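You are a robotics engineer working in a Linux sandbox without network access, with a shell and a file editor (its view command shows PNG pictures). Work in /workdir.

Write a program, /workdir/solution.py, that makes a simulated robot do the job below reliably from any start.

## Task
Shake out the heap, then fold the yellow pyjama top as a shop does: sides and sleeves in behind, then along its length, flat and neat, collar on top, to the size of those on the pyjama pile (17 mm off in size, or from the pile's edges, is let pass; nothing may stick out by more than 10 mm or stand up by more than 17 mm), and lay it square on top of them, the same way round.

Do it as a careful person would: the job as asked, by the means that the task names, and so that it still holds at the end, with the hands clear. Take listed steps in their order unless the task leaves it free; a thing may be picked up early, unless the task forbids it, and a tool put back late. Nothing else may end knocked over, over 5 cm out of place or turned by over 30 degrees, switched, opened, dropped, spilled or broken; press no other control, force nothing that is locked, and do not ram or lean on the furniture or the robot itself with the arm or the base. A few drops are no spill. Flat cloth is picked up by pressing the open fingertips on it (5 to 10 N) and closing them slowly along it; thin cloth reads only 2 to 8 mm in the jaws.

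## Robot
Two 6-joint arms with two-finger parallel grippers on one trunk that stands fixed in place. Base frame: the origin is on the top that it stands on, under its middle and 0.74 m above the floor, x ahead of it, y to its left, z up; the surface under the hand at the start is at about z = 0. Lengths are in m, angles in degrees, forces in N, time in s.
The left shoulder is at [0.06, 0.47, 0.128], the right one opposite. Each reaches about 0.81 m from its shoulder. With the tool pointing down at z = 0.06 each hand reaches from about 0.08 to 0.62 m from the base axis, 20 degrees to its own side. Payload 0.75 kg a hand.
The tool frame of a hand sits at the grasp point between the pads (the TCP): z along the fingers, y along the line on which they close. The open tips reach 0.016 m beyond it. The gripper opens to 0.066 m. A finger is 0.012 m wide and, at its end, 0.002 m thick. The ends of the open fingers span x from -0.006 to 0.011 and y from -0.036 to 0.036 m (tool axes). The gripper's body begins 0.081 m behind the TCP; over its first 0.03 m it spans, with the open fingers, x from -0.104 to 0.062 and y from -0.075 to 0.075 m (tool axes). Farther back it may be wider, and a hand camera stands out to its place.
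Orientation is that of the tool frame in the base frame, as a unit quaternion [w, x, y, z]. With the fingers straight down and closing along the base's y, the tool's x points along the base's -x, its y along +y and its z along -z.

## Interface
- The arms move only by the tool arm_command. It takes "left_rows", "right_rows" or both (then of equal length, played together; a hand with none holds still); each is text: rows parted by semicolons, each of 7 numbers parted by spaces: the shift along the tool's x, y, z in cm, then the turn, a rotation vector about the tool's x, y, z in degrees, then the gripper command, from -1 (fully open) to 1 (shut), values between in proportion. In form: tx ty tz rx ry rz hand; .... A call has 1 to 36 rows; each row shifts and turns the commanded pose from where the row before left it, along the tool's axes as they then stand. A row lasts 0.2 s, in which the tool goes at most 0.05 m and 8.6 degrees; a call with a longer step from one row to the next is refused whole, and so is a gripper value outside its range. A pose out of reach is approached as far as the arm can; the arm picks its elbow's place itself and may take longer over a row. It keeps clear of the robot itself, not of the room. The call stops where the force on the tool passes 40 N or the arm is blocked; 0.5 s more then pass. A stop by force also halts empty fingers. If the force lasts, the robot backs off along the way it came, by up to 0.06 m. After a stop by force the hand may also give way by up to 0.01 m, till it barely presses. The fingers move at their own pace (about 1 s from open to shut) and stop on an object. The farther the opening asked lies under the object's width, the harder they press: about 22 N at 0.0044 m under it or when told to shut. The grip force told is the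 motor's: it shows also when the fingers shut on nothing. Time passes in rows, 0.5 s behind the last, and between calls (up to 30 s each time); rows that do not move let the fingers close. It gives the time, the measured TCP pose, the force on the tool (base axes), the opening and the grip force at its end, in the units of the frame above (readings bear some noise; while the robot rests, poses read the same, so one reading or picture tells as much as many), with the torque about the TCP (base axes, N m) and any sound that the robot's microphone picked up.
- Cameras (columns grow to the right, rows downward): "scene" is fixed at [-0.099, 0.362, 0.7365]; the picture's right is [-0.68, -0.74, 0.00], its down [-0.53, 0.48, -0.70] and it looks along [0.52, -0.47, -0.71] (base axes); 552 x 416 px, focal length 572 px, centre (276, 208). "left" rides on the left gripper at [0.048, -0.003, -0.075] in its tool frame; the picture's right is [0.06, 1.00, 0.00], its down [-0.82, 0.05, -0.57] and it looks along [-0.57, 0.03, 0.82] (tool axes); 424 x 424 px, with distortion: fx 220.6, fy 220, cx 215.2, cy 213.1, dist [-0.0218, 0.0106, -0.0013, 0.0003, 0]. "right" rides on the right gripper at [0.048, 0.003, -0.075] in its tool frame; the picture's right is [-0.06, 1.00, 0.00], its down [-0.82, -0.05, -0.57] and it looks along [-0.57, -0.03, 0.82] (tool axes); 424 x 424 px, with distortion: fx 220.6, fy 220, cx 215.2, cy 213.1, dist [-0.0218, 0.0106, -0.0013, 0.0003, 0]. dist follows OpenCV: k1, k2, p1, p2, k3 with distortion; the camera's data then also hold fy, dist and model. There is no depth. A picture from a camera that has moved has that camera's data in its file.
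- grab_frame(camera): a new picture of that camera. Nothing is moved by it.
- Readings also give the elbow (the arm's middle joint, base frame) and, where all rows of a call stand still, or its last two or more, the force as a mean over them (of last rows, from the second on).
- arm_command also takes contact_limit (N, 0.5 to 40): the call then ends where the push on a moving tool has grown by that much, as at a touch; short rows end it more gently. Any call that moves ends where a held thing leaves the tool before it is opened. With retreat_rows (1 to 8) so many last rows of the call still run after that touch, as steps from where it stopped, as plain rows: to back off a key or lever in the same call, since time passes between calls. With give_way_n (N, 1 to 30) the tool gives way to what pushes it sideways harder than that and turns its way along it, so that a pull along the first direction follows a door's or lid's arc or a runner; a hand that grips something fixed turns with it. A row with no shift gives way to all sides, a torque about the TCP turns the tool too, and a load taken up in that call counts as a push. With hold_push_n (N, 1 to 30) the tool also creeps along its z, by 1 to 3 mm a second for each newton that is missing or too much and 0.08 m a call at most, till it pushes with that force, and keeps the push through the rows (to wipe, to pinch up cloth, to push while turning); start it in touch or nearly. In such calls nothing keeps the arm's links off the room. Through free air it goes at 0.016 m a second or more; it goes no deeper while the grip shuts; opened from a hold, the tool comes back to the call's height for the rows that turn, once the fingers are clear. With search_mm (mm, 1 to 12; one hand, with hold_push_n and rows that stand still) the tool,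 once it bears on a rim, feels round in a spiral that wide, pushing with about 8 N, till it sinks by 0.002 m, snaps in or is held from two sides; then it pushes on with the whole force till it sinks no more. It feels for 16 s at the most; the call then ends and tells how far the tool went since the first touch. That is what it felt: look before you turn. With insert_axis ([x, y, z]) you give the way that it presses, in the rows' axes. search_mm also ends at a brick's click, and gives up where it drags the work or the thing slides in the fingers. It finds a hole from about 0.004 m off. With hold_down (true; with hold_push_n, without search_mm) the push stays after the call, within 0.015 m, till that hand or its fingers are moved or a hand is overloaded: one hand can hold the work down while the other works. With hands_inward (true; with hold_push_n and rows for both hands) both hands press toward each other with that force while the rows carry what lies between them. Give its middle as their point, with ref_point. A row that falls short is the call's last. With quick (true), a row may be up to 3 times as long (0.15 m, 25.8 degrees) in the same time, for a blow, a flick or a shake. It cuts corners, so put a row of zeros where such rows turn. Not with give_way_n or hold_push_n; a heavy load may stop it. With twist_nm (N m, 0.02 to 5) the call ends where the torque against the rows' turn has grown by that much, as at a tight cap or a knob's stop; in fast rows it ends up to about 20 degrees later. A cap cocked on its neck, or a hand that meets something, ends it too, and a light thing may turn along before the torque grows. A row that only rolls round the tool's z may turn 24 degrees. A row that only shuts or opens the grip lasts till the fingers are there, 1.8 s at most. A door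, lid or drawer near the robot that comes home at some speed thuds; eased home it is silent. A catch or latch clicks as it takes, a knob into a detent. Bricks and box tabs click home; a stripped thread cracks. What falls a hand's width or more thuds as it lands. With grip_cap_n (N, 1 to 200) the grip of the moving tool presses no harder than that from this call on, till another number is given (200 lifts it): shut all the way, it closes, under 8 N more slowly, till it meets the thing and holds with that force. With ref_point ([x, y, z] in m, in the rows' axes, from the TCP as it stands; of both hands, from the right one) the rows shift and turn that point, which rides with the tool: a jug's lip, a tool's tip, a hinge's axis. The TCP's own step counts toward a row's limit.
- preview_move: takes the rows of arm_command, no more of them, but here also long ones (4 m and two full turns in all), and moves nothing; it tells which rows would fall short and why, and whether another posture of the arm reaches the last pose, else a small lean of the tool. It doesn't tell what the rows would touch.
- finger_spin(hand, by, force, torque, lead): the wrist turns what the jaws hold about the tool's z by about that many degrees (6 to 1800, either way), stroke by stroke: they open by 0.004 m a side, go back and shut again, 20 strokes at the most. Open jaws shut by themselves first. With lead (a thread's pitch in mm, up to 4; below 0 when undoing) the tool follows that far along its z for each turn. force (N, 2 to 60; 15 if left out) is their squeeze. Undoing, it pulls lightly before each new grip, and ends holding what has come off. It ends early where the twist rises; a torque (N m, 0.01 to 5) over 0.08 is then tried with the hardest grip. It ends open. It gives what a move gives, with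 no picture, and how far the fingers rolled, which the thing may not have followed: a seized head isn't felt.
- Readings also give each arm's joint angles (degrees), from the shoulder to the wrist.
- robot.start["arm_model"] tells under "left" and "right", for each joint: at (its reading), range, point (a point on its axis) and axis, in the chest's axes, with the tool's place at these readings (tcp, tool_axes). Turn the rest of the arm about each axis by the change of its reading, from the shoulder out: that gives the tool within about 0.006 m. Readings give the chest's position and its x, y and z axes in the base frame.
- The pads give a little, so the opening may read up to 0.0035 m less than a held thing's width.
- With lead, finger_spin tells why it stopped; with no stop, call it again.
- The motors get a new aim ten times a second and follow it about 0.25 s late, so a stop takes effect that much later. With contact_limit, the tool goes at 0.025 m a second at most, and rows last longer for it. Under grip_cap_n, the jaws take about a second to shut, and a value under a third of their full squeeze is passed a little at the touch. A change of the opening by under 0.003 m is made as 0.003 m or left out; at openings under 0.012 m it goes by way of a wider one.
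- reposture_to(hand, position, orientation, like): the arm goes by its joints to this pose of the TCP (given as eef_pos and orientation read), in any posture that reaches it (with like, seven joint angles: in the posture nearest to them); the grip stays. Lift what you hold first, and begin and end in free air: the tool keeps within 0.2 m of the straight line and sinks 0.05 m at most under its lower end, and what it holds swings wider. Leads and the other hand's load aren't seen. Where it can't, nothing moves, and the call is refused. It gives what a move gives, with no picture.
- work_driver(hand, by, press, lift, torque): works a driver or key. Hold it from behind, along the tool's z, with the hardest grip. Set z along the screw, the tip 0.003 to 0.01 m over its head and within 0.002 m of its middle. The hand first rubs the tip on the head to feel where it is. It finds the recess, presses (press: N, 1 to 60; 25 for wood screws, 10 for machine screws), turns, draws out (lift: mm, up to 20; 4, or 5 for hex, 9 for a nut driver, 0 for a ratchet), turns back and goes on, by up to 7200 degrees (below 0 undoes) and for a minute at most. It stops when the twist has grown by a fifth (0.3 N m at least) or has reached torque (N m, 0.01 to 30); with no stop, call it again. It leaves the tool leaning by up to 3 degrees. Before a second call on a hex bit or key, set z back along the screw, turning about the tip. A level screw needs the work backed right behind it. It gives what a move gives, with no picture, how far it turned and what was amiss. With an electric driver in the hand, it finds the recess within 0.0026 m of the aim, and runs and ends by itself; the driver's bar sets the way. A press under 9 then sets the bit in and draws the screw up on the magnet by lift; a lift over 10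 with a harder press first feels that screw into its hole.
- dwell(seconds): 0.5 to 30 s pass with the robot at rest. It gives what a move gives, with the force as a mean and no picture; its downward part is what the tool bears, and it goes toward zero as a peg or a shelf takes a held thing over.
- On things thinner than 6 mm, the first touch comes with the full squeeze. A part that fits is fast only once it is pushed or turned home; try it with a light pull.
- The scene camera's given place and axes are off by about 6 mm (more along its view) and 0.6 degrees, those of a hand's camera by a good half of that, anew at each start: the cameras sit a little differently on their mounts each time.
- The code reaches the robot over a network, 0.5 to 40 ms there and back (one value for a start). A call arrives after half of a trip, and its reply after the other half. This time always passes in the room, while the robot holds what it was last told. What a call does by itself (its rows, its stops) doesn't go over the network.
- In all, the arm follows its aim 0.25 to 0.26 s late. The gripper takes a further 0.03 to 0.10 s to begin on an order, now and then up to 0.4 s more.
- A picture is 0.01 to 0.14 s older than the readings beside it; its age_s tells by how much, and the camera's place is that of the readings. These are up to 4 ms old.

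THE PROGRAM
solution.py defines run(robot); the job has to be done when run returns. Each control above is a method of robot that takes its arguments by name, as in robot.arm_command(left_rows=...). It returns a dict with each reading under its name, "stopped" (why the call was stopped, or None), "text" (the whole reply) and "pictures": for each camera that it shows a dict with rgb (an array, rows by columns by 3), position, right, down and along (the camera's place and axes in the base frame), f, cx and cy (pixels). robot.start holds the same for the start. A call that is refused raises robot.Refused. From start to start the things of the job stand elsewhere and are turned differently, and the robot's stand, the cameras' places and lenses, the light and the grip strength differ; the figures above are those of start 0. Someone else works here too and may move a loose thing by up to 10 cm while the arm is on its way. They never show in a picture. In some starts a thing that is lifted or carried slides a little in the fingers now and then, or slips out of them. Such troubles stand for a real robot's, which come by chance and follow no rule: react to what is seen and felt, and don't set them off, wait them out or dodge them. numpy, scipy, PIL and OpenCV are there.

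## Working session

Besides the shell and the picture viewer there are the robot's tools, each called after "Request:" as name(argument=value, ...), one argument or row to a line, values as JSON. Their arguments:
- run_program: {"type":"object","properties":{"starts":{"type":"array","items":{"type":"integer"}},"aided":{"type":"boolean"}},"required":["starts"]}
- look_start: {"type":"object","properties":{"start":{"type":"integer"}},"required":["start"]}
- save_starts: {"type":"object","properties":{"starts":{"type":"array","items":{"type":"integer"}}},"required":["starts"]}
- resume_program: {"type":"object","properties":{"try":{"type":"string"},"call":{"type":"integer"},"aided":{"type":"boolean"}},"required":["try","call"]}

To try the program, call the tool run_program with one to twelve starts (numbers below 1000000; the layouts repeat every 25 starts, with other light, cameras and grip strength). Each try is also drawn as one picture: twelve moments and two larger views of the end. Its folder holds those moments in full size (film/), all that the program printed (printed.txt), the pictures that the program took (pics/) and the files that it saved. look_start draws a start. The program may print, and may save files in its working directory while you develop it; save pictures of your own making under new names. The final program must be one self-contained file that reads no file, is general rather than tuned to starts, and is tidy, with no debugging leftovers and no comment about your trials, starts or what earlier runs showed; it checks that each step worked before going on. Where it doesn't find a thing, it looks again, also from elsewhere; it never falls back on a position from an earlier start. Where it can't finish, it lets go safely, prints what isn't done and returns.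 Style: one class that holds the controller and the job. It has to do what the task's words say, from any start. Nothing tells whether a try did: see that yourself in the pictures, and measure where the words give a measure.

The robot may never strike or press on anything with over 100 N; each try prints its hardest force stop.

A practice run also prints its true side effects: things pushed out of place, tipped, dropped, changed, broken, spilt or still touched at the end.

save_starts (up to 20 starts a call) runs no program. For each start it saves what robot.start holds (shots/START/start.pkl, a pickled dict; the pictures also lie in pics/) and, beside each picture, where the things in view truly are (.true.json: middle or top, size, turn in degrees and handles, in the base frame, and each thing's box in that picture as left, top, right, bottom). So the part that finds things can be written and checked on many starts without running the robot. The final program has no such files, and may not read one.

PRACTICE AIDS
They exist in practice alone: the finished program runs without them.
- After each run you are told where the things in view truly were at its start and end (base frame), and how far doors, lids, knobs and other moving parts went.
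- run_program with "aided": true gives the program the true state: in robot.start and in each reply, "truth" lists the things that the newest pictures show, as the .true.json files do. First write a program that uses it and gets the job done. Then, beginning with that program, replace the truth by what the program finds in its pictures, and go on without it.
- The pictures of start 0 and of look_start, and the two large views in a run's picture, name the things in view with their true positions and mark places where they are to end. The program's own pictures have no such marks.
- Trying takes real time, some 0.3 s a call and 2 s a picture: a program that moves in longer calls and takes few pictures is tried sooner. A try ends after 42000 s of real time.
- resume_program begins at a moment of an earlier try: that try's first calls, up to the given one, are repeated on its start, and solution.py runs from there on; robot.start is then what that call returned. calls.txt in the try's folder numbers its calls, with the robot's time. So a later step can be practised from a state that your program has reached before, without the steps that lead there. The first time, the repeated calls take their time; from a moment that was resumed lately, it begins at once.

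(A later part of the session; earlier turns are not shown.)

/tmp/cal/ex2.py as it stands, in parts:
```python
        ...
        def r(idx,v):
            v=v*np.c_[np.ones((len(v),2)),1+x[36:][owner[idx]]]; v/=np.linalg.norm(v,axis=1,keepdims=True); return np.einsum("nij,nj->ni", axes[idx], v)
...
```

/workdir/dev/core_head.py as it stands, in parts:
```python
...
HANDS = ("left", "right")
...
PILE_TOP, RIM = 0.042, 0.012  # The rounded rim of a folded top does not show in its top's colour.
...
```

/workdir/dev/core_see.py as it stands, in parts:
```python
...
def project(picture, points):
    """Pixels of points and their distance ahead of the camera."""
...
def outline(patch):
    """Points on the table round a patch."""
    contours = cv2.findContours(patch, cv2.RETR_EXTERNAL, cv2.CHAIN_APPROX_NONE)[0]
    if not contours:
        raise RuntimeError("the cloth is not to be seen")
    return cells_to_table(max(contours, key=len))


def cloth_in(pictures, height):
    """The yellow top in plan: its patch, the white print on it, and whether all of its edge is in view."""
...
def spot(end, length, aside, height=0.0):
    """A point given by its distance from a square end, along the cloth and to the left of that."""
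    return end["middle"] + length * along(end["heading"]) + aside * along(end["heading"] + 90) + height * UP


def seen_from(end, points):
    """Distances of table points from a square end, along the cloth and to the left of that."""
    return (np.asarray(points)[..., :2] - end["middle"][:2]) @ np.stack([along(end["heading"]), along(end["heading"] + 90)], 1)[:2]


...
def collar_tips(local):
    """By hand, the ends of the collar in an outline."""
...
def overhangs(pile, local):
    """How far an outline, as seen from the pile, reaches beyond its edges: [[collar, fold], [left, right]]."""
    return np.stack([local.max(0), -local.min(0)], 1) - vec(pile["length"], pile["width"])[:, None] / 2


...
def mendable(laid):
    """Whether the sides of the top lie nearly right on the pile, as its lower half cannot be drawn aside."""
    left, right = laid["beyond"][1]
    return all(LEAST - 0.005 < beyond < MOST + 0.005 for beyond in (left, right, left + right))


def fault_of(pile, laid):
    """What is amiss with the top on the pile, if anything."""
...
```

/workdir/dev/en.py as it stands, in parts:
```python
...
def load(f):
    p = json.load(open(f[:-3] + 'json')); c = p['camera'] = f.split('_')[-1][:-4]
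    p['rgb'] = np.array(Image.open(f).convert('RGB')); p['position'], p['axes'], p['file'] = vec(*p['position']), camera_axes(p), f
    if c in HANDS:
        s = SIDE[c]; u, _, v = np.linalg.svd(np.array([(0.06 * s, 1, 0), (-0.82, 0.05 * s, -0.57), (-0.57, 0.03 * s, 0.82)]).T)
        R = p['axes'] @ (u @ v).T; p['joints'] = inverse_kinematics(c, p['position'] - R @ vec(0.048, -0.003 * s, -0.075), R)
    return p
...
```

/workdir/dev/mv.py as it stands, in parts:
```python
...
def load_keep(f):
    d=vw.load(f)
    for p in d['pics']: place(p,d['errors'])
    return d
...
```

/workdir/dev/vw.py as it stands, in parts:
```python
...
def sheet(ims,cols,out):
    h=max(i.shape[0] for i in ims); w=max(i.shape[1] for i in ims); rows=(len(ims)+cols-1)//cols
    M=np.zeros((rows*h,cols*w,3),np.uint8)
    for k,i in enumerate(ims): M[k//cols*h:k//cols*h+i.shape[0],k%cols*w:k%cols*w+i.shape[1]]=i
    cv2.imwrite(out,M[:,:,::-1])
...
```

```bash
cd /workdir/dev; python3 fl.py 036 355,357,365,369 0,1 4; python3 dr.py 036 all x
```

```text
-- 351
  pile    0    0   0 low   12    8 | neck   67   -2 fold -133 -110 z   44
       draw_out left 0.0073 before   30   47   13 after   20   48   14 ['F[1.9, -0.1, 12.0]', 'F[6.3, -7.9, 8.4]']
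       draw_out right 0.002 before   44  -57   13 after   28  -56    9 ['F[-0.1, -0.3, 3.0]', 'F[5.7, 1.7, 8.7]']
  pile   -1   -1   0 low   12    8 | neck  102    1 fold -111 -108 z   32
  pile   -1   -1   0 low   12    8 | neck  102    1 fold -111 -108 z   32
  pile   -1   -1   0 low   12    8 | neck  102   -1 fold -110 -108 z   32
       draw_out left 0.0043 before   72   44   15 after   60   45   16 ['F[0.1, 1.7, 12.8]', 'F[4.8, -5.0, 7.8]']
       draw_out right 0.003 before   81  -52   12 after   65  -52    5 ['F[-0.5, 0.7, 1.3]', 'F[5.4, 2.3, 8.5]']
  pile   -1   -1   0 low   12    8 | neck  102   -5 fold -110 -108 z   32
-- 353
  pile    0    0   0 low    9    0 | neck   36   13 fold -133 -106 z   58
       draw_out left 0.0065 before   18   53   10 after    7   52   10 ['F[-0.2, -1.3, 11.3]', 'F[0.0, 8.7, 7.5]']
       draw_out right 0.0076 before   39  -66   12 after   23  -66    9 ['F[-0.9, 0.2, 3.5]', 'F[5.5, 1.3, 9.1]']
  pile    0   -1   0 low    9    0 | neck   89    2 fold -103  -99 z   49
  pile    0   -1   0 low    9    0 | neck   89    2 fold -103  -99 z   49
  pile    0   -1   0 low    9    0 | neck   89  -10 fold -104  -99 z   34
  pile    0   -1   0 low    9    0 | neck   89  -10 fold -104  -99 z   34
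  pile    0   -1   0 low    9    0 | neck   90  -16 fold -104  -99 z   33
       draw_out left 0.0061 before   74   42   10 after   63   41   12 ['F[0.7, -2.2, 12.1]', 'F[2.3, 0.6, 7.3]']
       draw_out right 0.0 before   86  -60   10 after   70  -59    5 ['F[0.8, -0.5, 2.4]', 'F[6.3, 2.1, 8.5]']
       draw_out right 0.0029 before   82  -64   17 after   66  -64    4 ['F[1.4, 0.8, 1.8]', 'F[5.1, 0.3, 9.4]']
  pile   -1   -2   0 low    8   -1 | neck   97    1 fold -103  -99 z   33
-- 355
  pile    0    0   0 low   11    4 | neck   62    5 fold -121 -108 z   45
  pile    0    0   0 low   11    4 | neck   62    5 fold -121 -108 z   45
  pile    0    0   0 low   11    4 | neck   61    4 fold -123 -109 z   39
  pile    0    0   0 low   11    4 | neck   62    5 fold -123 -109 z   36
-- 357
  pile    0    0   0 low   10    3 | neck   58   -4 fold -128 -124 z   52
       draw_out left 0.009 before   33   64    9 after   21   64   10 ['F[0.8, -0.2, 11.2]', 'F[1.8, 1.5, 6.1]']
       draw_out right 0.0075 before   34  -47   12 after   18  -48    9 ['F[-0.2, 0.3, 3.9]', 'F[4.4, 2.4, 8.9]']
  pile    0    0   0 low   10    3 | neck   90   11 fold -112  -86 z   30
  pile    0    0   0 low   10    3 | neck   90   11 fold -112  -86 z   30
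  pile    0   -1   0 low   10    3 | neck   91   10 fold -113  -86 z   27
  pile    0   -1   0 low   10    3 | neck   91   10 fold -113  -86 z   27
  pile    0   -1   0 low   10    3 | neck   92    9 fold -113  -86 z   27
  pile    0   -1   0 low   10    3 | neck   92    9 fold -113  -86 z   27
  pile    0   -1   0 low   10    3 | neck   92    9 fold -116  -85 z   28
  pile    0   -1   0 low   10    3 | neck   92    9 fold -116  -85 z   28
-- 359
  pile    0    0   0 low   13    6 | neck   70    9 fold -119 -106 z   58
       draw_out left 0.0086 before   28   52   12 after   17   53   13 ['F[-1.8, 1.9, 11.2]', 'F[3.9, -3.2, 8.9]']
       draw_out right 0.0077 before   47  -56   14 after   33  -57   13 ['F[0.9, 1.2, 6.4]', 'F[7.6, 3.0, 8.1]']
  pile    0   -1   0 low   13    6 | neck   92    4 fold -103 -100 z   32
  pile    0   -1   0 low   13    6 | neck   92    4 fold -103 -100 z   32
       draw_out left 0.0034 before   76   41   14 after   64   42   15 ['F[-0.1, 0.4, 11.8]', 'F[4.1, -5.2, 7.5]']
       draw_out right 0.0 before   79  -55   12 after   63  -55    7 ['F[0.5, 1.1, 3.1]', 'F[7.1, 3.4, 8.9]']
       draw_out right 0.0052 before   74  -60   18 after   58  -59    5 ['F[-0.3, 0.6, 1.8]', 'F[5.4, 2.5, 9.3]']
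  pile   -1   -1   0 low   13    6 | neck  104    3 fold -103 -101 z   32
  pile   -1   -1   0 low   13    6 | neck  104    3 fold -103 -101 z   32
  pile   -1   -1   0 low   13    6 | neck  103    3 fold -103 -101 z   30
       draw_out left 0.0038 before   85   45   11 after   71   46   11 ['F[1.9, -0.2, 11.7]', 'F[5.1, -4.9, 8.0]']
       draw_out right 0.0042 before   83  -57   11 after   68  -56    6 ['F[1.4, 1.7, 2.8]', 'F[6.2, 3.5, 8.6]']
  pile   -2   -1   1 low   13    6 | neck  106   -1 fold -103  -98 z   29
-- 361
  pile    0    0   0 low    9   -1 | neck   75    5 fold -139 -100 z   44
       draw_out left 0.0075 before   32   44   17 after   24   43   17 ['F[0.1, 2.0, 6.9]', 'F[5.2, -2.2, 9.6]']
       draw_out right 0.0018 before   46  -47   10 after   29  -47    8 ['F[1.0, 0.8, 5.2]', 'F[7.7, 3.6, 6.9]']
  pile    0    0   0 low    9   -1 | neck  109   -6 fold -110  -95 z   31
  pile    0    0   0 low    9   -1 | neck  109   -6 fold -110  -95 z   31
  pile    0    0   0 low    9   -1 | neck  109    8 fold -110  -98 z   34
       draw_out left 0.0018 before   81   56   17 after   69   54   17 ['F[-0.5, 2.2, 6.4]', 'F[5.5, -3.5, 9.6]']
       draw_out right 0.0033 before   84  -34    6 after   67  -34    6 ['F[1.8, 1.1, 12.4]', 'F[4.9, 3.8, 7.5]']
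  pile   -1    0   1 low    9   -1 | neck  109    5 fold -110 -100 z   31
-- 363
  pile    0    0   0 low    6    1 | neck   56   17 fold -116 -104 z   57
       draw_out left 0.0051 before   43   70   12 after   28   70   13 ['F[-1.3, 0.4, 11.9]', 'F[-1.1, 4.3, 8.9]']
       draw_out right 0.0044 before   45  -53   11 after   30  -53    6 ['F[1.6, 1.5, 2.0]', 'F[8.1, 5.6, 8.5]']
  pile   -1   -1   0 low    6    1 | neck   98    1 fold -117  -99 z   32
  pile   -1   -1   0 low    6    1 | neck   98    1 fold -117  -99 z   32
  pile   -1   -1   0 low    6    1 | neck   97    1 fold -117  -99 z   32
       draw_out left 0.0 before   88   49   15 after   75   48    9 ['F[1.2, 2.1, 7.5]', 'F[0.7, 2.5, 7.6]']
       draw_out left 0.0033 before   83   46   12 after   68   45    8 ['F[0.0, -1.2, 4.5]', 'F[2.0, 2.5, 9.3]']
       draw_out right 0.0004 before   74  -38    8 after   57  -39    4 ['F[1.3, 0.9, 2.1]', 'F[6.8, 5.5, 7.7]']
       draw_out right 0.0057 before   68  -44   13 after   55  -46    4 ['F[-5.3, -3.3, -0.7]', 'F[7.9, 5.3, 9.5]']
  pile   -1   -2   0 low    6    1 | neck   96   -2 fold -119  -98 z   33
-- 365
  pile    0    0   0 low   14    6 | neck   64    6 fold -122 -116 z   46
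       draw_out left 0.0088 before   36   75   10 after   25   76   11 ['F[0.7, 0.9, 11.5]', 'F[6.1, -4.4, 9.0]']
       draw_out right 0.0 before   41  -31   10 after   24  -29    7 ['F[1.2, 0.4, 2.4]', 'F[5.7, 3.5, 8.6]']
       draw_out right 0.0 before   36  -35   16 after   21  -35    6 ['F[0.6, 0.0, 1.5]', 'F[7.2, 3.6, 7.6]']
       draw_out right 0.0 before   33  -29   16 after   17  -28    5 ['F[-0.7, -0.7, 1.4]', 'F[6.5, 3.3, 8.0]']
       draw_out right 0.0 before   29  -31   17 after   13  -31    4 ['F[0.4, 0.1, 1.3]', 'F[5.8, 2.4, 7.7]']
       draw_out right 0.002 before   11  -34   11 after   -4  -33    5 ['F[2.7, 1.3, 1.6]', 'F[4.8, 2.6, 6.9]']
  pile   -2   -1   0 low   14    6 | neck   86   -2 fold -134  -75 z   33
  pile   -2   -1   0 low   14    6 | neck   86   -2 fold -134  -75 z   33
  pile   -1   -1   0 low   14    6 | neck   85   -4 fold -136  -74 z   32
  pile   -1   -1   0 low   14    6 | neck   85   -3 fold -135  -75 z   31
-- 367
  pile    0    0   0 low   14    7 | neck   31   18 fold -124 -124 z   65
       draw_out left 0.0062 before   12   77    9 after   -3   76    9 ['F[0.3, 1.5, 10.7]', 'F[2.2, -3.2, 8.9]']
       draw_out right 0.0068 before   17  -44   12 after    2  -43    8 ['F[0.7, 0.9, 3.1]', 'F[6.4, 2.8, 9.9]']
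  pile    0   -1   0 low   14    7 | neck   86   11 fold -108  -82 z   46
  pile    0   -1   0 low   14    7 | neck   86   11 fold -108  -82 z   46
  pile    0   -1   0 low   14    7 | neck   85   14 fold -102  -83 z   45
       draw_out left 0.007 before   62   74   12 after   47   75   13 ['F[0.3, 1.4, 12.0]', 'F[2.5, -3.2, 7.9]']
       draw_out right 0.0016 before   63  -33   12 after   48  -32    6 ['F[0.1, -0.1, 2.9]', 'F[6.6, 3.7, 8.5]']
  pile    0   -1   0 low   14    7 | neck  107   24 fold  -97  -86 z   34
-- 369
  pile    0    0   0 low    8   -2 | neck   49    5 fold -131 -124 z   43
       draw_out left 0.0032 before   21   66   12 after   13   66   12 ['F[-0.6, 0.0, 9.6]', 'F[6.0, -2.4, 7.9]']
       draw_out right 0.0 before   33  -46   10 after   14  -46    7 ['F[-0.1, -0.3, 3.7]', 'F[4.8, 3.6, 8.4]']
       draw_out right 0.0009 before   28  -49   20 after   13  -49    6 ['F[-0.4, 0.9, 2.1]', 'F[7.2, 5.2, 8.3]']
       draw_out right 0.0029 before   23  -43   18 after    8  -41    4 ['F[-0.4, -1.5, 1.3]', 'F[6.2, 4.0, 8.9]']
  pile   -1    0   0 low    8   -2 | neck   71   -1 fold -143 -110 z   33
  pile   -1    0   0 low    8   -2 | neck   71   -1 fold -143 -110 z   33
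  pile   -1    0   0 low    8   -2 | neck   73  -12 fold -144 -109 z   32
  pile   -1    0   0 low    8   -2 | neck   74  -10 fold -144 -110 z   32
-- 371
  pile    0    0   0 low    7   -1 | neck   58   30 fold -124 -103 z   55
       draw_out left 0.0077 before   30   60   13 after   16   59   14 ['F[0.7, 0.5, 5.8]', 'F[1.2, 1.3, 8.0]']
       draw_out right 0.0067 before   49  -42   12 after   33  -43    6 ['F[-0.4, -0.1, 3.2]', 'F[5.2, 1.3, 9.0]']
  pile   -1    0   0 low    7   -1 | neck  106    2 fold -100 -100 z   31
  pile   -1    0   0 low    7   -1 | neck  106    2 fold -100 -100 z   31
  pile    0   -1   0 low    7   -1 | neck  104    0 fold -102 -101 z   31
       draw_out left 0.0074 before   71   50   14 after   60   49   15 ['F[0.1, 0.6, 7.4]', 'F[5.3, -3.9, 7.8]']
       draw_out right 0.0042 before   71  -41    9 after   55  -41    6 ['F[0.9, 0.0, 2.2]', 'F[5.0, 3.3, 8.2]']
  pile   -1    0   1 low    7   -1 | neck  105   18 fold -102  -96 z   29
-- 373
  pile    0    0   0 low    9    0 | neck   65    4 fold -130 -123 z   43
       draw_out left 0.0065 before   22   64    8 after    8   64    9 ['F[0.7, -0.8, 12.4]', 'F[3.9, -2.8, 10.8]']
       draw_out right 0.0 before   42  -43    7 after   23  -43    7 ['F[4.8, 1.1, 11.8]', 'F[8.6, 4.7, 7.9]']
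       draw_out right 0.0051 before   38  -46   22 after   22  -45    7 ['F[-0.1, -0.4, 1.9]', 'F[8.4, 4.8, 8.3]']
  pile    0    0   0 low    9    0 | neck   90    1 fold -120 -111 z   33
  pile    0    0   0 low    9    0 | neck   90    1 fold -120 -111 z   33
  pile    0    0   0 low    9    0 | neck   90  -10 fold -121 -110 z   32
       draw_out left 0.0049 before   66   42   11 after   52   42   11 ['F[1.2, -1.9, 6.9]', 'F[7.3, -5.8, 9.9]']
       draw_out right 0.0 before   73  -51    8 after   58  -47    5 ['F[1.4, 0.4, 2.1]', 'F[9.4, 3.1, 9.1]']
      , level=PILE_TOP + 0.006) before   73  -51    8 after   58  -47    5 ['F[1.4, 0.4, 2.1]', 'F[9.4, 3.1, 9.1]']Traceback (most recent call last):
  File "/workdir/dev/dr.py", line 16, in <module>
    M=[x for x in L[i-40:i] if ' F[' in x]; a,b=tp(M[-2]),tp(M[-1]); print('     ',l.split('PINCH')[1],'before',mm(seen_from(F,a)),mm(a[2]-.042),'after',mm(seen_from(F,b)),mm(b[2]-.042),re.findall(r'F\[[^\]]*\]',M[-2]+M[-1]))
                                                   ~^^^^
IndexError: list index out of range
```

View /workdir/pics/v.png

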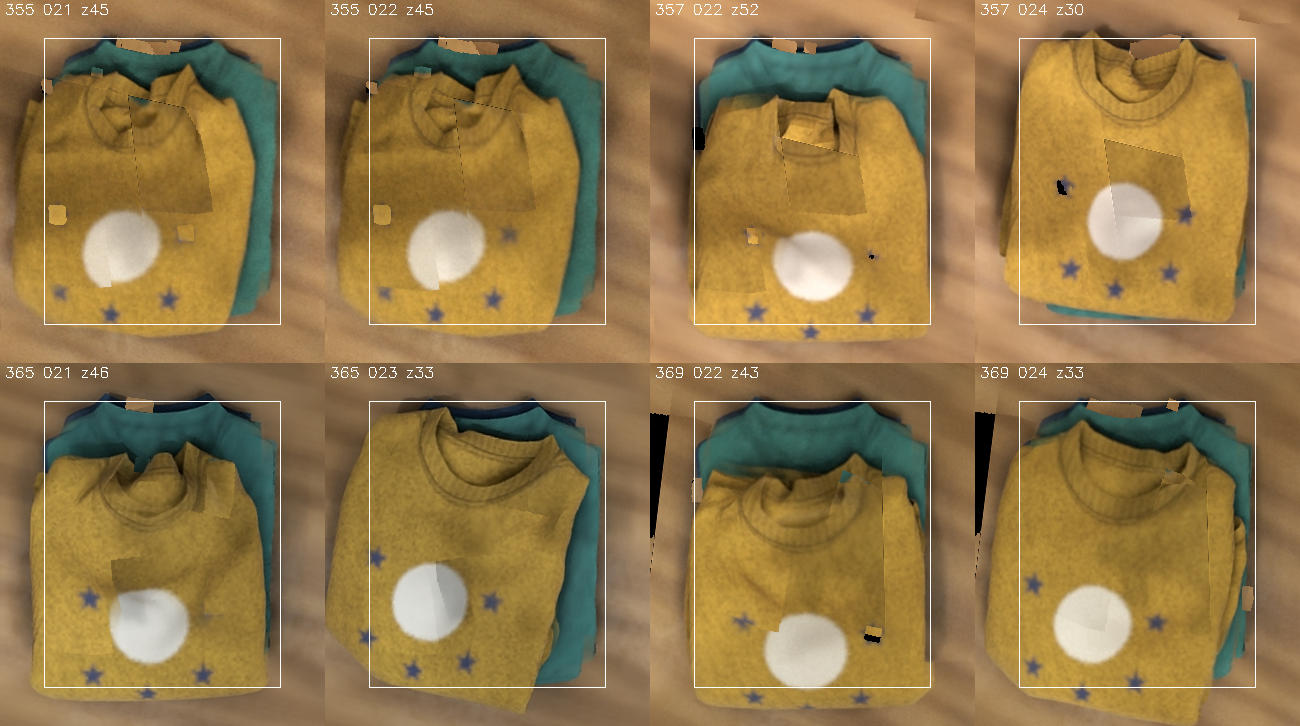

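```bash
cd /workdir/dev; python3 fl.py 036 353,367 0,1,3,-1 4; cp ../pics/v.png ../pics/v1.png; cat hz.py; ls ../runs/036_start367 ../runs/036_start353; sed -n 236,295p core_plan.py
```

```text
"""hz.py runs: in-program relief against the true peak"""
exec(open('/workdir/dev/pf.py').read().split("if __name__=='__main__'")[0])
import time
def relief(pictures, pile, blur=6, cell=0.001):
    lengths, asides = np.mgrid[-0.1:0.1:cell, -0.08:0.08:cell]
    levels, scores = np.arange(0.006, 0.064, 0.0015), []
    weaves = []
    for picture in pictures:
        grey = np.log(picture["rgb"][..., :2].mean(2, dtype=np.float32) + 8)
        weaves.append(np.dstack([cv2.GaussianBlur(grey, (0, 0), 0.7) - cv2.GaussianBlur(grey, (0, 0), 1.6), picture["layers"][..., 3] / np.float32(255)]))
    for level in levels:
        points = spot(pile, lengths[..., None], asides[..., None], PILE_TOP + level)
        views = np.array([cv2.remap(weave, project(picture, points)[0], None, cv2.INTER_LINEAR) for picture, weave in zip(pictures, weaves)])
        seen = views[..., 1] > 0.99
        a = np.array([v / np.sqrt(cv2.GaussianBlur(v * v, (0, 0), 3*0.001/cell) + 2e-6) for v in views[..., 0] * seen])
        n = seen.sum(0)
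        scores.append(cv2.GaussianBlur(((a.sum(0) ** 2 - (a * a).sum(0)) / np.maximum(n * (n - 1), 1)).astype(np.float32), (0, 0), blur*0.001/cell))
    scores = np.array(scores)
    return levels, scores
if __name__=='__main__':
  out={}
  for run in sys.argv[1].split(','):
    for dd in sorted(glob.glob(f'/workdir/runs/{run}_start*'),key=lambda d:int(d.split('start')[1])):
        s=dd.split('start')[1]; L=open(dd+'/log.txt').read().split('\n')
        for i,l in enumerate(L):
            if 'KEEP' in l and ' laid ' in l:
                fault=[x.split('FAULT_OF')[1][-12:] for x in L[i:i+9] if 'FAULT_OF' in x]
                k=int(l.split('KEEP ')[1].split()[0]); f=f'{dd}/k{k:03d}_laid.pkl'
                if not fault or not os.path.exists(f): continue
                d=load_keep(f); t0=time.time(); lv,sc=relief(d['pics'],d['pile']); H,S=lv[sc.argmax(0)],sc.max(0); ok=S>0.1
                out[f'{run}_{s}_{k}']=(H.astype('f2'),S.astype('f2'),d['truth']['top_z']-.042,fault[0])
                print(run,s,k,'true',mm(d['truth']['top_z']-.042),'pct',mm(np.percentile(H[ok],[20,50,80,95,99])) if ok.any() else None,'valid %.2f'%ok.mean(),'%.1fs'%(time.time()-t0),fault[0])
  pickle.dump(out,open('/tmp/hz.pkl','wb'))
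../runs/036_start353:
calls.txt
film
film.png
k001_pile.pkl
k002_heap.pkl
k003_heap.pkl
k004_top.pkl
k005_top.pkl
k006_top.pkl
k007_top.pkl
k008_top.pkl
k009_sides.pkl
k010_sides.pkl
k011_sides.pkl
k012_sides.pkl
k013_strip.pkl
k014_strip.pkl
k015_pack.pkl
k016_pile.pkl
k017_pile.pkl
k018_pack.pkl
k019_g_lay_o.pkl
k020_g_lay_o.pkl
k021_g_lay_o.pkl
k022_laid.pkl
k023_g_draw_.pkl
k024_laid.pkl
k025_laid.pkl
k026_laid.pkl
k027_laid.pkl
k028_laid.pkl
k029_g_draw_.pkl
k030_laid.pkl
k031_final.pkl
log.txt
pics
printed.txt
solution.py

../runs/036_start367:
calls.txt
film
film.png
k001_pile.pkl
k002_heap.pkl
k003_heap.pkl
k004_top.pkl
k005_top.pkl
k006_top.pkl
k007_top.pkl
k008_top.pkl
k009_top.pkl
k010_top.pkl
k011_top.pkl
k012_top.pkl
k013_sides.pkl
k014_sides.pkl
k015_sides.pkl
k016_sides.pkl
k017_strip.pkl
k018_strip.pkl
k019_pack.pkl
k020_pile.pkl
k021_pile.pkl
k022_pack.pkl
k023_g_lay_o.pkl
k024_g_lay_o.pkl
k025_g_lay_o.pkl
k026_laid.pkl
k027_g_draw_.pkl
k028_laid.pkl
k029_laid.pkl
k030_laid.pkl
k031_g_draw_.pkl
k032_laid.pkl
k033_final.pkl
log.txt
pics
printed.txt
solution.py
```

View /workdir/pics/v1.png

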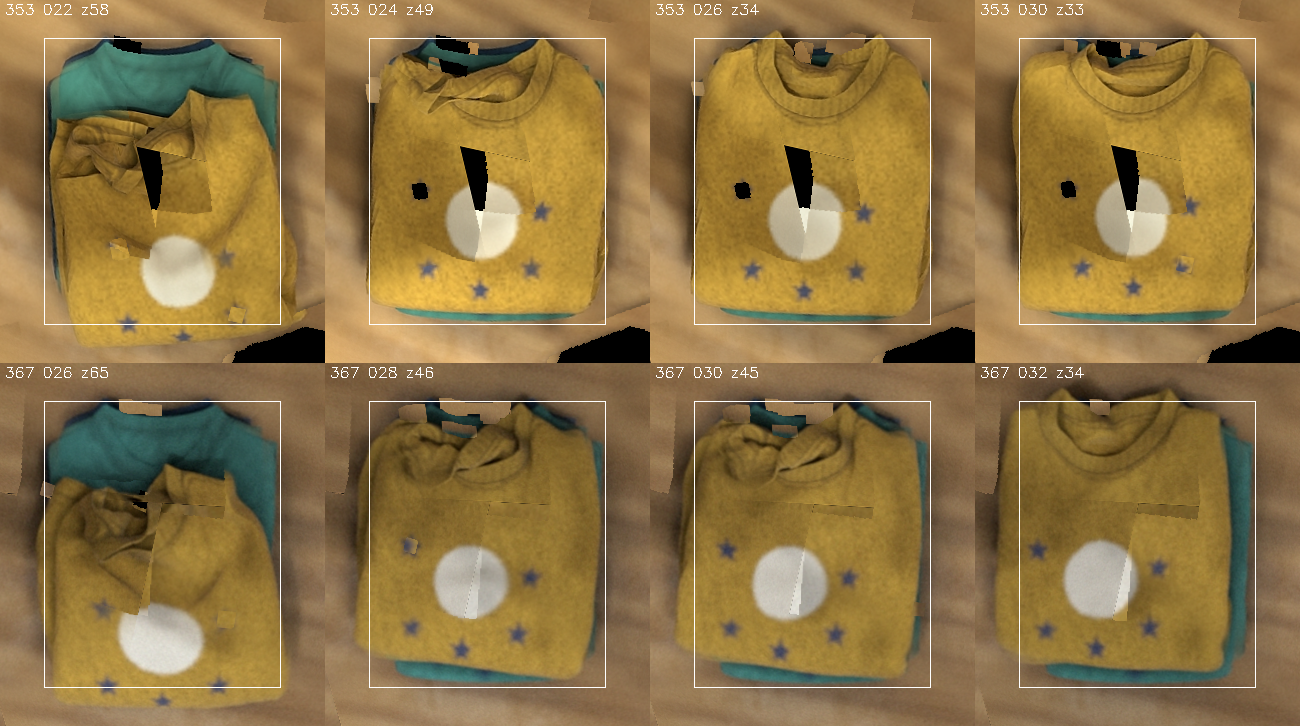

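```bash
cd /workdir/dev; grep -n "def collar_tips" -A70 core_see.py core_plan.py | cut -d- -f3- | cut -c1-190; sed -n 1,25p mv.py; df -h /workdir | tail -1; ls -d ../runs/0[23]*_start* | cut -d/ -f3 | cut -d_ -f1 | uniq -c; ls ../runs/03[2346]_start*/k*_laid.pkl | wc -l
```

```text
core_see.py:233:def collar_tips(local):
    """By hand, the ends of the collar in an outline."""
    chest = local[np.abs(local[:, 0] - local[:, 0].max() + 0.06) < 0.02, 1]
    middle, tips = (chest.max() + chest.min()) / 2, {}
    for hand in HANDS:
        aside = SIDE[hand] * (local[:, 1] - middle)
        tips[hand] = local[np.argmax(local[:, 0] - 10 * (aside - 0.058) ** 2 - (aside < 0.045))]
    return tips


def pile_in(pictures):
    """The pile's top: its middle, the heading of its collar, its size and its outline; None if it does not show."""
    layers = plan(pictures, PILE_TOP - 0.002)[0]
    patch = largest_patch(layers[..., 1] > 0.5)
    moon = patch & (layers[..., 2] > 0.5)
    end = square_end(patch, 0.18, 0.17, heading_of(centre_of(patch) - centre_of(moon))) if moon.any() else None
    return end and dict(end, middle=spot(end, end["length"] / 2, 0), length=end["length"] + RIM, width=end["width"] + RIM,
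                        outline=outline(patch))


def overhangs(pile, local):
    """How far an outline, as seen from the pile, reaches beyond its edges: [[collar, fold], [left, right]]."""
    return np.stack([local.max(0), -local.min(0)], 1) - vec(pile["length"], pile["width"])[:, None] / 2


def showing(picture, pile, local, side):
    """How far the lower half shows beside the upper one, by the dark crease between them in a picture from above that side."""
    lengths, depths = np.arange(-0.1, 0.05, 0.001), np.arange(-4, 30) / 1000
    edge = gaussian_filter([breadth(local, side, length) for length in lengths], 4)
    pixels = project(picture, spot(pile, lengths[:, None, None], side * (edge[:, None] - depths)[..., None], PILE_TOP + 0.016))[0]
    red, yellow = (cv2.remap(picture[name], pixels, None, cv2.INTER_LINEAR)[..., 0] for name in ("rgb", "layers"))
    plain = cv2.erode(((yellow > 128) | (depths < 0.008)).astype(np.uint8), np.ones((21, 9), np.uint8)) * (depths > 0.003)
    crease = plain * cv2.morphologyEx(gaussian_filter(np.log(red + 8.0), (4, 0.8)), cv2.MORPH_BLACKHAT, np.ones((1, 9), np.uint8))
    return np.percentile(depths[crease.argmax(1)] * (crease.max(1) > 0.1), 88)


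def mendable(laid):
    """Whether the sides of the top lie nearly right on the pile, as its lower half cannot be drawn aside."""
    left, right = laid["beyond"][1]
    return all(LEAST - 0.005 < beyond < MOST + 0.005 for beyond in (left, right, left + right))


def fault_of(pile, laid):
    """What is amiss with the top on the pile, if anything."""
    local, beyond = laid["local"], laid["beyond"]
    if beyond.sum(1).min() < LEAST or beyond.sum(1).max() > MOST:
        return "the top has not come to the pile's size"
    if beyond.min() < LEAST or beyond.max() > MOST:
        return "the top has not come to lie square on the pile"
    edges = [[breadth(local[:, ::-1], -1, aside) - pile["length"] / 2 for aside in np.linspace(-0.07, 0.07, 15)]]
    edges += [[breadth(local, side, length) - pile["width"] / 2 for length in np.linspace(-0.09, 0.06, 15)] for side in (1, -1)]
    if np.min(edges) < -0.03 or np.max(np.max(edges, 1) - np.median(edges, 1)) > 0.011:
        return "an edge of the top is not straight"
    if local[:, 0].max() - min(tip[0] for tip in collar_tips(local).values()) > 0.032:
        return "the collar does not lie straight"
    if max(laid["showing"].values()) > STICKING_OUT:
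        return "the lower half sticks out"
    return None


"""mv.py run tags [starts] [cols] [up]: mosaics of surveys"""
exec(open('/workdir/dev/tl.py').read())
def load_keep(f):
    d=vw.load(f)
    for p in d['pics']: place(p,d['errors'])
    return d
def mos(f,box=(0.04,0.64,-0.28,0.36),up=1.4,h=0.004,mark=True):
    h={"laid":0.06,"final":0.06,"pile":0.04,"pack":0.02,"strip":0.012}.get(os.path.basename(f)[5:-4],h)
    d=load_keep(f); im=mosaic([p for p in d['pics'] if p['camera']!='scene'],h,up,box,power=5); t=d['truth']
    im=vw.grid(im,*box,CELL/up,0.1)
    if t and mark:
        for p,c in zip(t['own_corners']+[t['neck']],[(255,0,0),(255,0,255),(0,0,255),(0,255,255),(0,255,0)]): cv2.circle(im,px(p,box,up),3,c,1)
    cv2.putText(im,f.split('/')[-2].split('start')[1]+' '+os.path.basename(f)[:-4]+(' z%.3f'%t['top_z'] if t else ''),(40,14),0,0.5,(255,255,255),1)
    return im
def files(run,tags,starts=None):
    ds=sorted(glob.glob(f'/workdir/runs/{run}_start*'),key=lambda d:int(d.split('start')[1]))
    return [f for d in ds if not starts or d.split('start')[1] in starts for f in sorted(glob.glob(d+'/k*.pkl')) if os.path.basename(f)[5:-4] in tags]
if __name__=='__main__':
    a=sys.argv; starts=a[3].split(',') if len(a)>3 and a[3]!='all' else None
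    box=eval(a[6]) if len(a)>6 else (0.04,0.64,-0.28,0.36)
    vw.sheet([mos(f,box,up=float(a[5]) if len(a)>5 else 1.4) for f in files(a[1],a[2].split(','),starts)],int(a[4]) if len(a)>4 else 4,'/workdir/pics/v.png')
/dev/vda        252G   18G   64G  22% /
      1 020
      1 021
      1 022
      1 023
      1 024
     12 025
     12 026
     12 027
     12 028
     12 029
     12 030
     12 031
     12 032
     12 033
     12 034
     12 035
     12 036
213
```

```bash
cd /workdir/dev; cat > cz.py <<'EOF'
"""cz.py runs: caches outlines and collar views of laid keeps"""
exec(open('/workdir/dev/mv.py').read().split("if __name__")[0])
out={}
for run in sys.argv[1].split(','):
    for dd in sorted(glob.glob(f'/workdir/runs/{run}_start*'),key=lambda d:int(d.split('start')[1])):
        s=dd.split('start')[1]; L=open(dd+'/log.txt').read().split('\n')
        for i,l in enumerate(L):
            if 'KEEP' in l and ' laid ' in l:
                nxt=[]
                for x in L[i+1:i+16]:
                    if ' F[' in x: break
                    nxt.append(x)
                fault=[x.split('FAULT_OF')[1] for x in nxt if 'FAULT_OF' in x]
                k=int(l.split('KEEP ')[1].split()[0]); f=f'{dd}/k{k:03d}_laid.pkl'
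                if not fault or not os.path.exists(f): continue
                d=load_keep(f)
                if not d['truth']: continue
                pile=d['pile']; local=seen_from(pile,outline(cloth_in(d['pics'],PILE_TOP+.016)['patch']))
                X,Y=np.meshgrid(np.arange(.135,-.005,-.001),np.arange(.12,-.12,-.001),indexing='ij')
                p=d['pics'][2]; px_=project(p,spot(pile,X[...,None],Y[...,None],PILE_TOP+.018))[0]
                out[f'{run}_{s}_{k}']=dict(local=local,pile=pile,z=d['truth']['top_z']-.042,fault=fault[0],im=cv2.remap(p['rgb'],px_,None,cv2.INTER_CUBIC),lay=cv2.remap(p['layers'],px_,None,cv2.INTER_LINEAR))
pickle.dump(out,open(f'/tmp/cz_{sys.argv[2]}.pkl','wb'))
EOF
time (python3 cz.py 031,032,033 a & python3 cz.py 034,036 b; wait)
cat > cz2.py <<'EOF'
exec(open('/workdir/dev/mv.py').read().split("if __name__")[0])
D={**pickle.load(open('/tmp/cz_a.pkl','rb')),**pickle.load(open('/tmp/cz_b.pkl','rb'))}
rows=[]
for k,d in D.items():
    local,pile=d['local'],d['pile']; laid=dict(local=local,beyond=overhangs(pile,local),showing={h:0 for h in HANDS})
    f=fault_of(pile,laid); t=collar_tips(local)
    if mendable(laid): rows.append((d['z'],k,f,t,local[:,0].max()))
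for z,k,f,t,m in sorted(rows,key=lambda r:-r[0]): print(k,'z%d'%(1000*z),'tips',(1000*np.r_[t['left'],t['right']]).round(),'drop %d'%(1000*(m-min(t['left'][0],t['right'][0]))),(f or 'OK')[-14:])
EOF
python3 cz2.py
```

```text
031_147_23 z48 tips [ 99.  49.  95. -44.] drop 3 he pile's size
036_353_24 z48 tips [100.  59. 111. -47.] drop 12 he pile's size
036_367_28 z45 tips [ 99.  71. 102. -41.] drop 11 OK
032_187_22 z43 tips [101.  60.  97. -49.] drop 14 OK
031_147_25 z42 tips [ 97.  50.  94. -42.] drop 3 he pile's size
031_147_27 z42 tips [ 98.  52.  95. -44.] drop 3 he pile's size
032_178_24 z42 tips [ 89.  59. 112. -37.] drop 38 t lie straight
033_215_24 z41 tips [102.  45.  96. -53.] drop 14 OK
034_239_23 z41 tips [101.  54.  96. -49.] drop 13 he pile's size
033_202_22 z40 tips [102.  51.  97. -50.] drop 8 OK
034_239_24 z40 tips [ 99.  61.  99. -41.] drop 15 OK
033_218_22 z39 tips [ 99.  57. 107. -38.] drop 7 OK
032_189_23 z38 tips [102.  60.  98. -44.] drop 7 OK
032_181_23 z37 tips [ 90.  53.  99. -38.] drop 17 OK
033_204_24 z37 tips [101.  78. 102. -53.] drop 15 OK
033_211_23 z37 tips [ 83.  63. 105. -35.] drop 35 t lie straight
034_242_23 z37 tips [103.  52.  96. -64.] drop 12 OK
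031_152_22 z36 tips [115.  47. 106. -45.] drop 11 OK
031_155_82 z36 tips [ 97.  56. 105. -65.] drop 22 he pile's size
031_155_84 z36 tips [ 96.  54. 105. -67.] drop 23 he pile's size
031_155_86 z36 tips [ 97.  48. 105. -50.] drop 24 he pile's size
032_194_107 z36 tips [ 98.  56. 104. -35.] drop 7 OK
033_205_22 z36 tips [ 95.  63.  93. -52.] drop 12 s not straight
033_205_24 z36 tips [ 97.  61.  95. -52.] drop 15 s not straight
034_237_23 z36 tips [102.  55. 102. -40.] drop 11 OK
034_242_24 z36 tips [115.  41.  95. -66.] drop 19 OK
031_158_23 z34 tips [101.  56. 105. -43.] drop 8 OK
032_175_24 z34 tips [100.  53. 102. -45.] drop 11 he pile's size
032_175_96 z34 tips [ 97.  45. 102. -47.] drop 10 OK
032_191_24 z34 tips [103.  46.  96. -45.] drop 11 OK
033_205_26 z34 tips [ 95.  53.  96. -50.] drop 14 s not straight
033_222_23 z34 tips [ 99.  52.  93. -43.] drop 9 OK
034_228_22 z34 tips [111.  55. 106. -49.] drop 13 re on the pile
034_232_23 z34 tips [107.  44.  93. -54.] drop 13 OK
031_138_24 z33 tips [103.  53. 106. -48.] drop 14 he pile's size
031_138_26 z33 tips [101.  51. 106. -51.] drop 15 re on the pile
031_138_28 z33 tips [100.  56. 107. -46.] drop 16 re on the pile
031_155_22 z33 tips [ 99.  56.  87. -56.] drop 18 OK
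031_173_22 z33 tips [120.  58.  98. -43.] drop 21 OK
032_176_91 z33 tips [107.  38. 100. -58.] drop 8 re on the pile
032_176_93 z33 tips [107.  40. 102. -58.] drop 6 re on the pile
032_185_23 z33 tips [ 91.  61. 105. -38.] drop 14 OK
032_195_22 z33 tips [ 97.  51.  79. -42.] drop 18 re on the pile
032_195_25 z33 tips [106.  54. 104. -42.] drop 4 OK
033_213_24 z33 tips [107.  49. 118. -45.] drop 13 OK
033_221_22 z33 tips [109.  53.  97. -45.] drop 19 OK
034_225_24 z33 tips [102.  41.  97. -51.] drop 9 he pile's size
034_228_26 z33 tips [107.  57.  90. -60.] drop 20 he pile's size
034_237_24 z33 tips [ 99.  58. 102. -40.] drop 14 OK
034_244_24 z33 tips [ 99.  56. 116. -41.] drop 17 OK
034_249_23 z33 tips [111.  54. 103. -46.] drop 15 OK
036_353_26 z33 tips [110.  48. 116. -49.] drop 9 OK
031_146_22 z32 tips [104.  62. 111. -43.] drop 7 OK
031_161_27 z32 tips [114.  55.  90. -44.] drop 25 OK
031_165_23 z32 tips [ 88.  49.  98. -44.] drop 16 OK
032_176_24 z32 tips [105.  58. 111. -36.] drop 5 re on the pile
032_176_26 z32 tips [102.  62. 111. -36.] drop 11 re on the pile
032_176_95 z32 tips [109.  36. 102. -60.] drop 8 re on the pile
033_208_22 z32 tips [104.  55.  98. -49.] drop 15 OK
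033_211_25 z32 tips [ 87.  59. 107. -34.] drop 30 OK
034_228_23 z32 tips [114.  54. 108. -48.] drop 14 re on the pile
034_228_27 z32 tips [110.  53.  94. -57.] drop 22 s not straight
034_249_24 z32 tips [114.  51. 105. -46.] drop 16 OK
036_353_30 z32 tips [103.  62. 118. -46.] drop 14 OK
036_363_28 z32 tips [103.  45. 108. -54.] drop 4 OK
036_373_22 z32 tips [ 97.  48. 108. -47.] drop 10 OK
031_171_23 z31 tips [114.  56. 111. -43.] drop 3 OK
032_175_30 z31 tips [ 88.  55.  96. -42.] drop 12 he pile's size
032_176_28 z31 tips [105.  56. 111. -38.] drop 9 re on the pile
032_199_112 z31 tips [103.  50.  95. -58.] drop 16 OK
034_228_29 z31 tips [110.  53.  98. -46.] drop 17 s not straight
034_232_24 z31 tips [109.  38.  96. -53.] drop 12 OK
034_232_25 z31 tips [108.  43. 100. -52.] drop 9 OK
034_234_22 z31 tips [103.  70. 108. -45.] drop 13 OK
034_237_25 z31 tips [105.  58. 109. -38.] drop 12 OK
034_239_25 z31 tips [105.  56. 103. -40.] drop 9 OK
034_249_25 z31 tips [115.  48. 109. -46.] drop 12 OK
036_351_24 z31 tips [108.  50. 117. -47.] drop 8 OK
036_351_28 z31 tips [106.  49. 108. -50.] drop 5 OK
036_359_23 z31 tips [108.  49. 108. -50.] drop 1 he pile's size
036_359_26 z31 tips [116.  52. 115. -48.] drop 1 OK
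036_363_24 z31 tips [116.  53. 104. -41.] drop 15 OK
031_158_71 z30 tips [100.  48. 112. -51.] drop 11 OK
032_175_27 z30 tips [110.  53. 105. -54.] drop 19 re on the pile
034_228_30 z30 tips [111.  55.  98. -46.] drop 19 OK
034_228_31 z30 tips [113.  46. 106. -47.] drop 11 OK
034_231_30 z30 tips [108.  62. 100. -39.] drop 14 re on the pile
034_242_25 z30 tips [115.  41. 100. -58.] drop 14 OK
036_361_27 z30 tips [105.  55. 116. -44.] drop 13 OK
036_361_31 z30 tips [112.  56. 112. -39.] drop 4 OK
036_371_31 z30 tips [105.  49. 104. -43.] drop 14 OK
034_231_31 z29 tips [109.  59. 101. -37.] drop 16 re on the pile
034_244_25 z29 tips [100.  55. 113. -42.] drop 13 OK
034_244_26 z29 tips [100.  51. 118. -41.] drop 17 OK
036_357_24 z29 tips [112.  72. 113. -40.] drop 6 re on the pile
034_225_25 z28 tips [108.  41.  98. -49.] drop 10 OK
034_234_23 z28 tips [108.  58. 110. -45.] drop 10 OK
036_359_30 z28 tips [116.  50. 112. -52.] drop 3 OK
036_371_35 z28 tips [105.  71. 114. -31.] drop 14 OK
034_225_26 z28 tips [106.  44. 110. -48.] drop 4 OK
034_234_24 z27 tips [106.  62. 112. -49.] drop 12 OK
036_357_26 z27 tips [111.  57. 112. -42.] drop 8 re on the pile
036_357_28 z27 tips [111.  68. 114. -40.] drop 8 re on the pile
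real	0m11.953s
user	0m19.623s
sys	0m1.620s
```

```bash
cd /workdir/dev; cat > cz3.py <<'EOF'
exec(open('/workdir/dev/cz2.py').read().split("for z,k")[0])
rows.sort(key=lambda r:-r[0]); ims=[]
for z,k,f,t,m in rows[:20]+rows[30::6][:15]:
    im=D[k]['im'].copy(); cv2.putText(im,k+' z%d'%(1000*z)+(' OK' if not f else ''),(4,134),0,0.45,(255,255,255),1); ims.append(im)
vw.sheet(ims,5,'/workdir/pics/v.png')
EOF
python3 cz3.py
```

```text
(no output)
```

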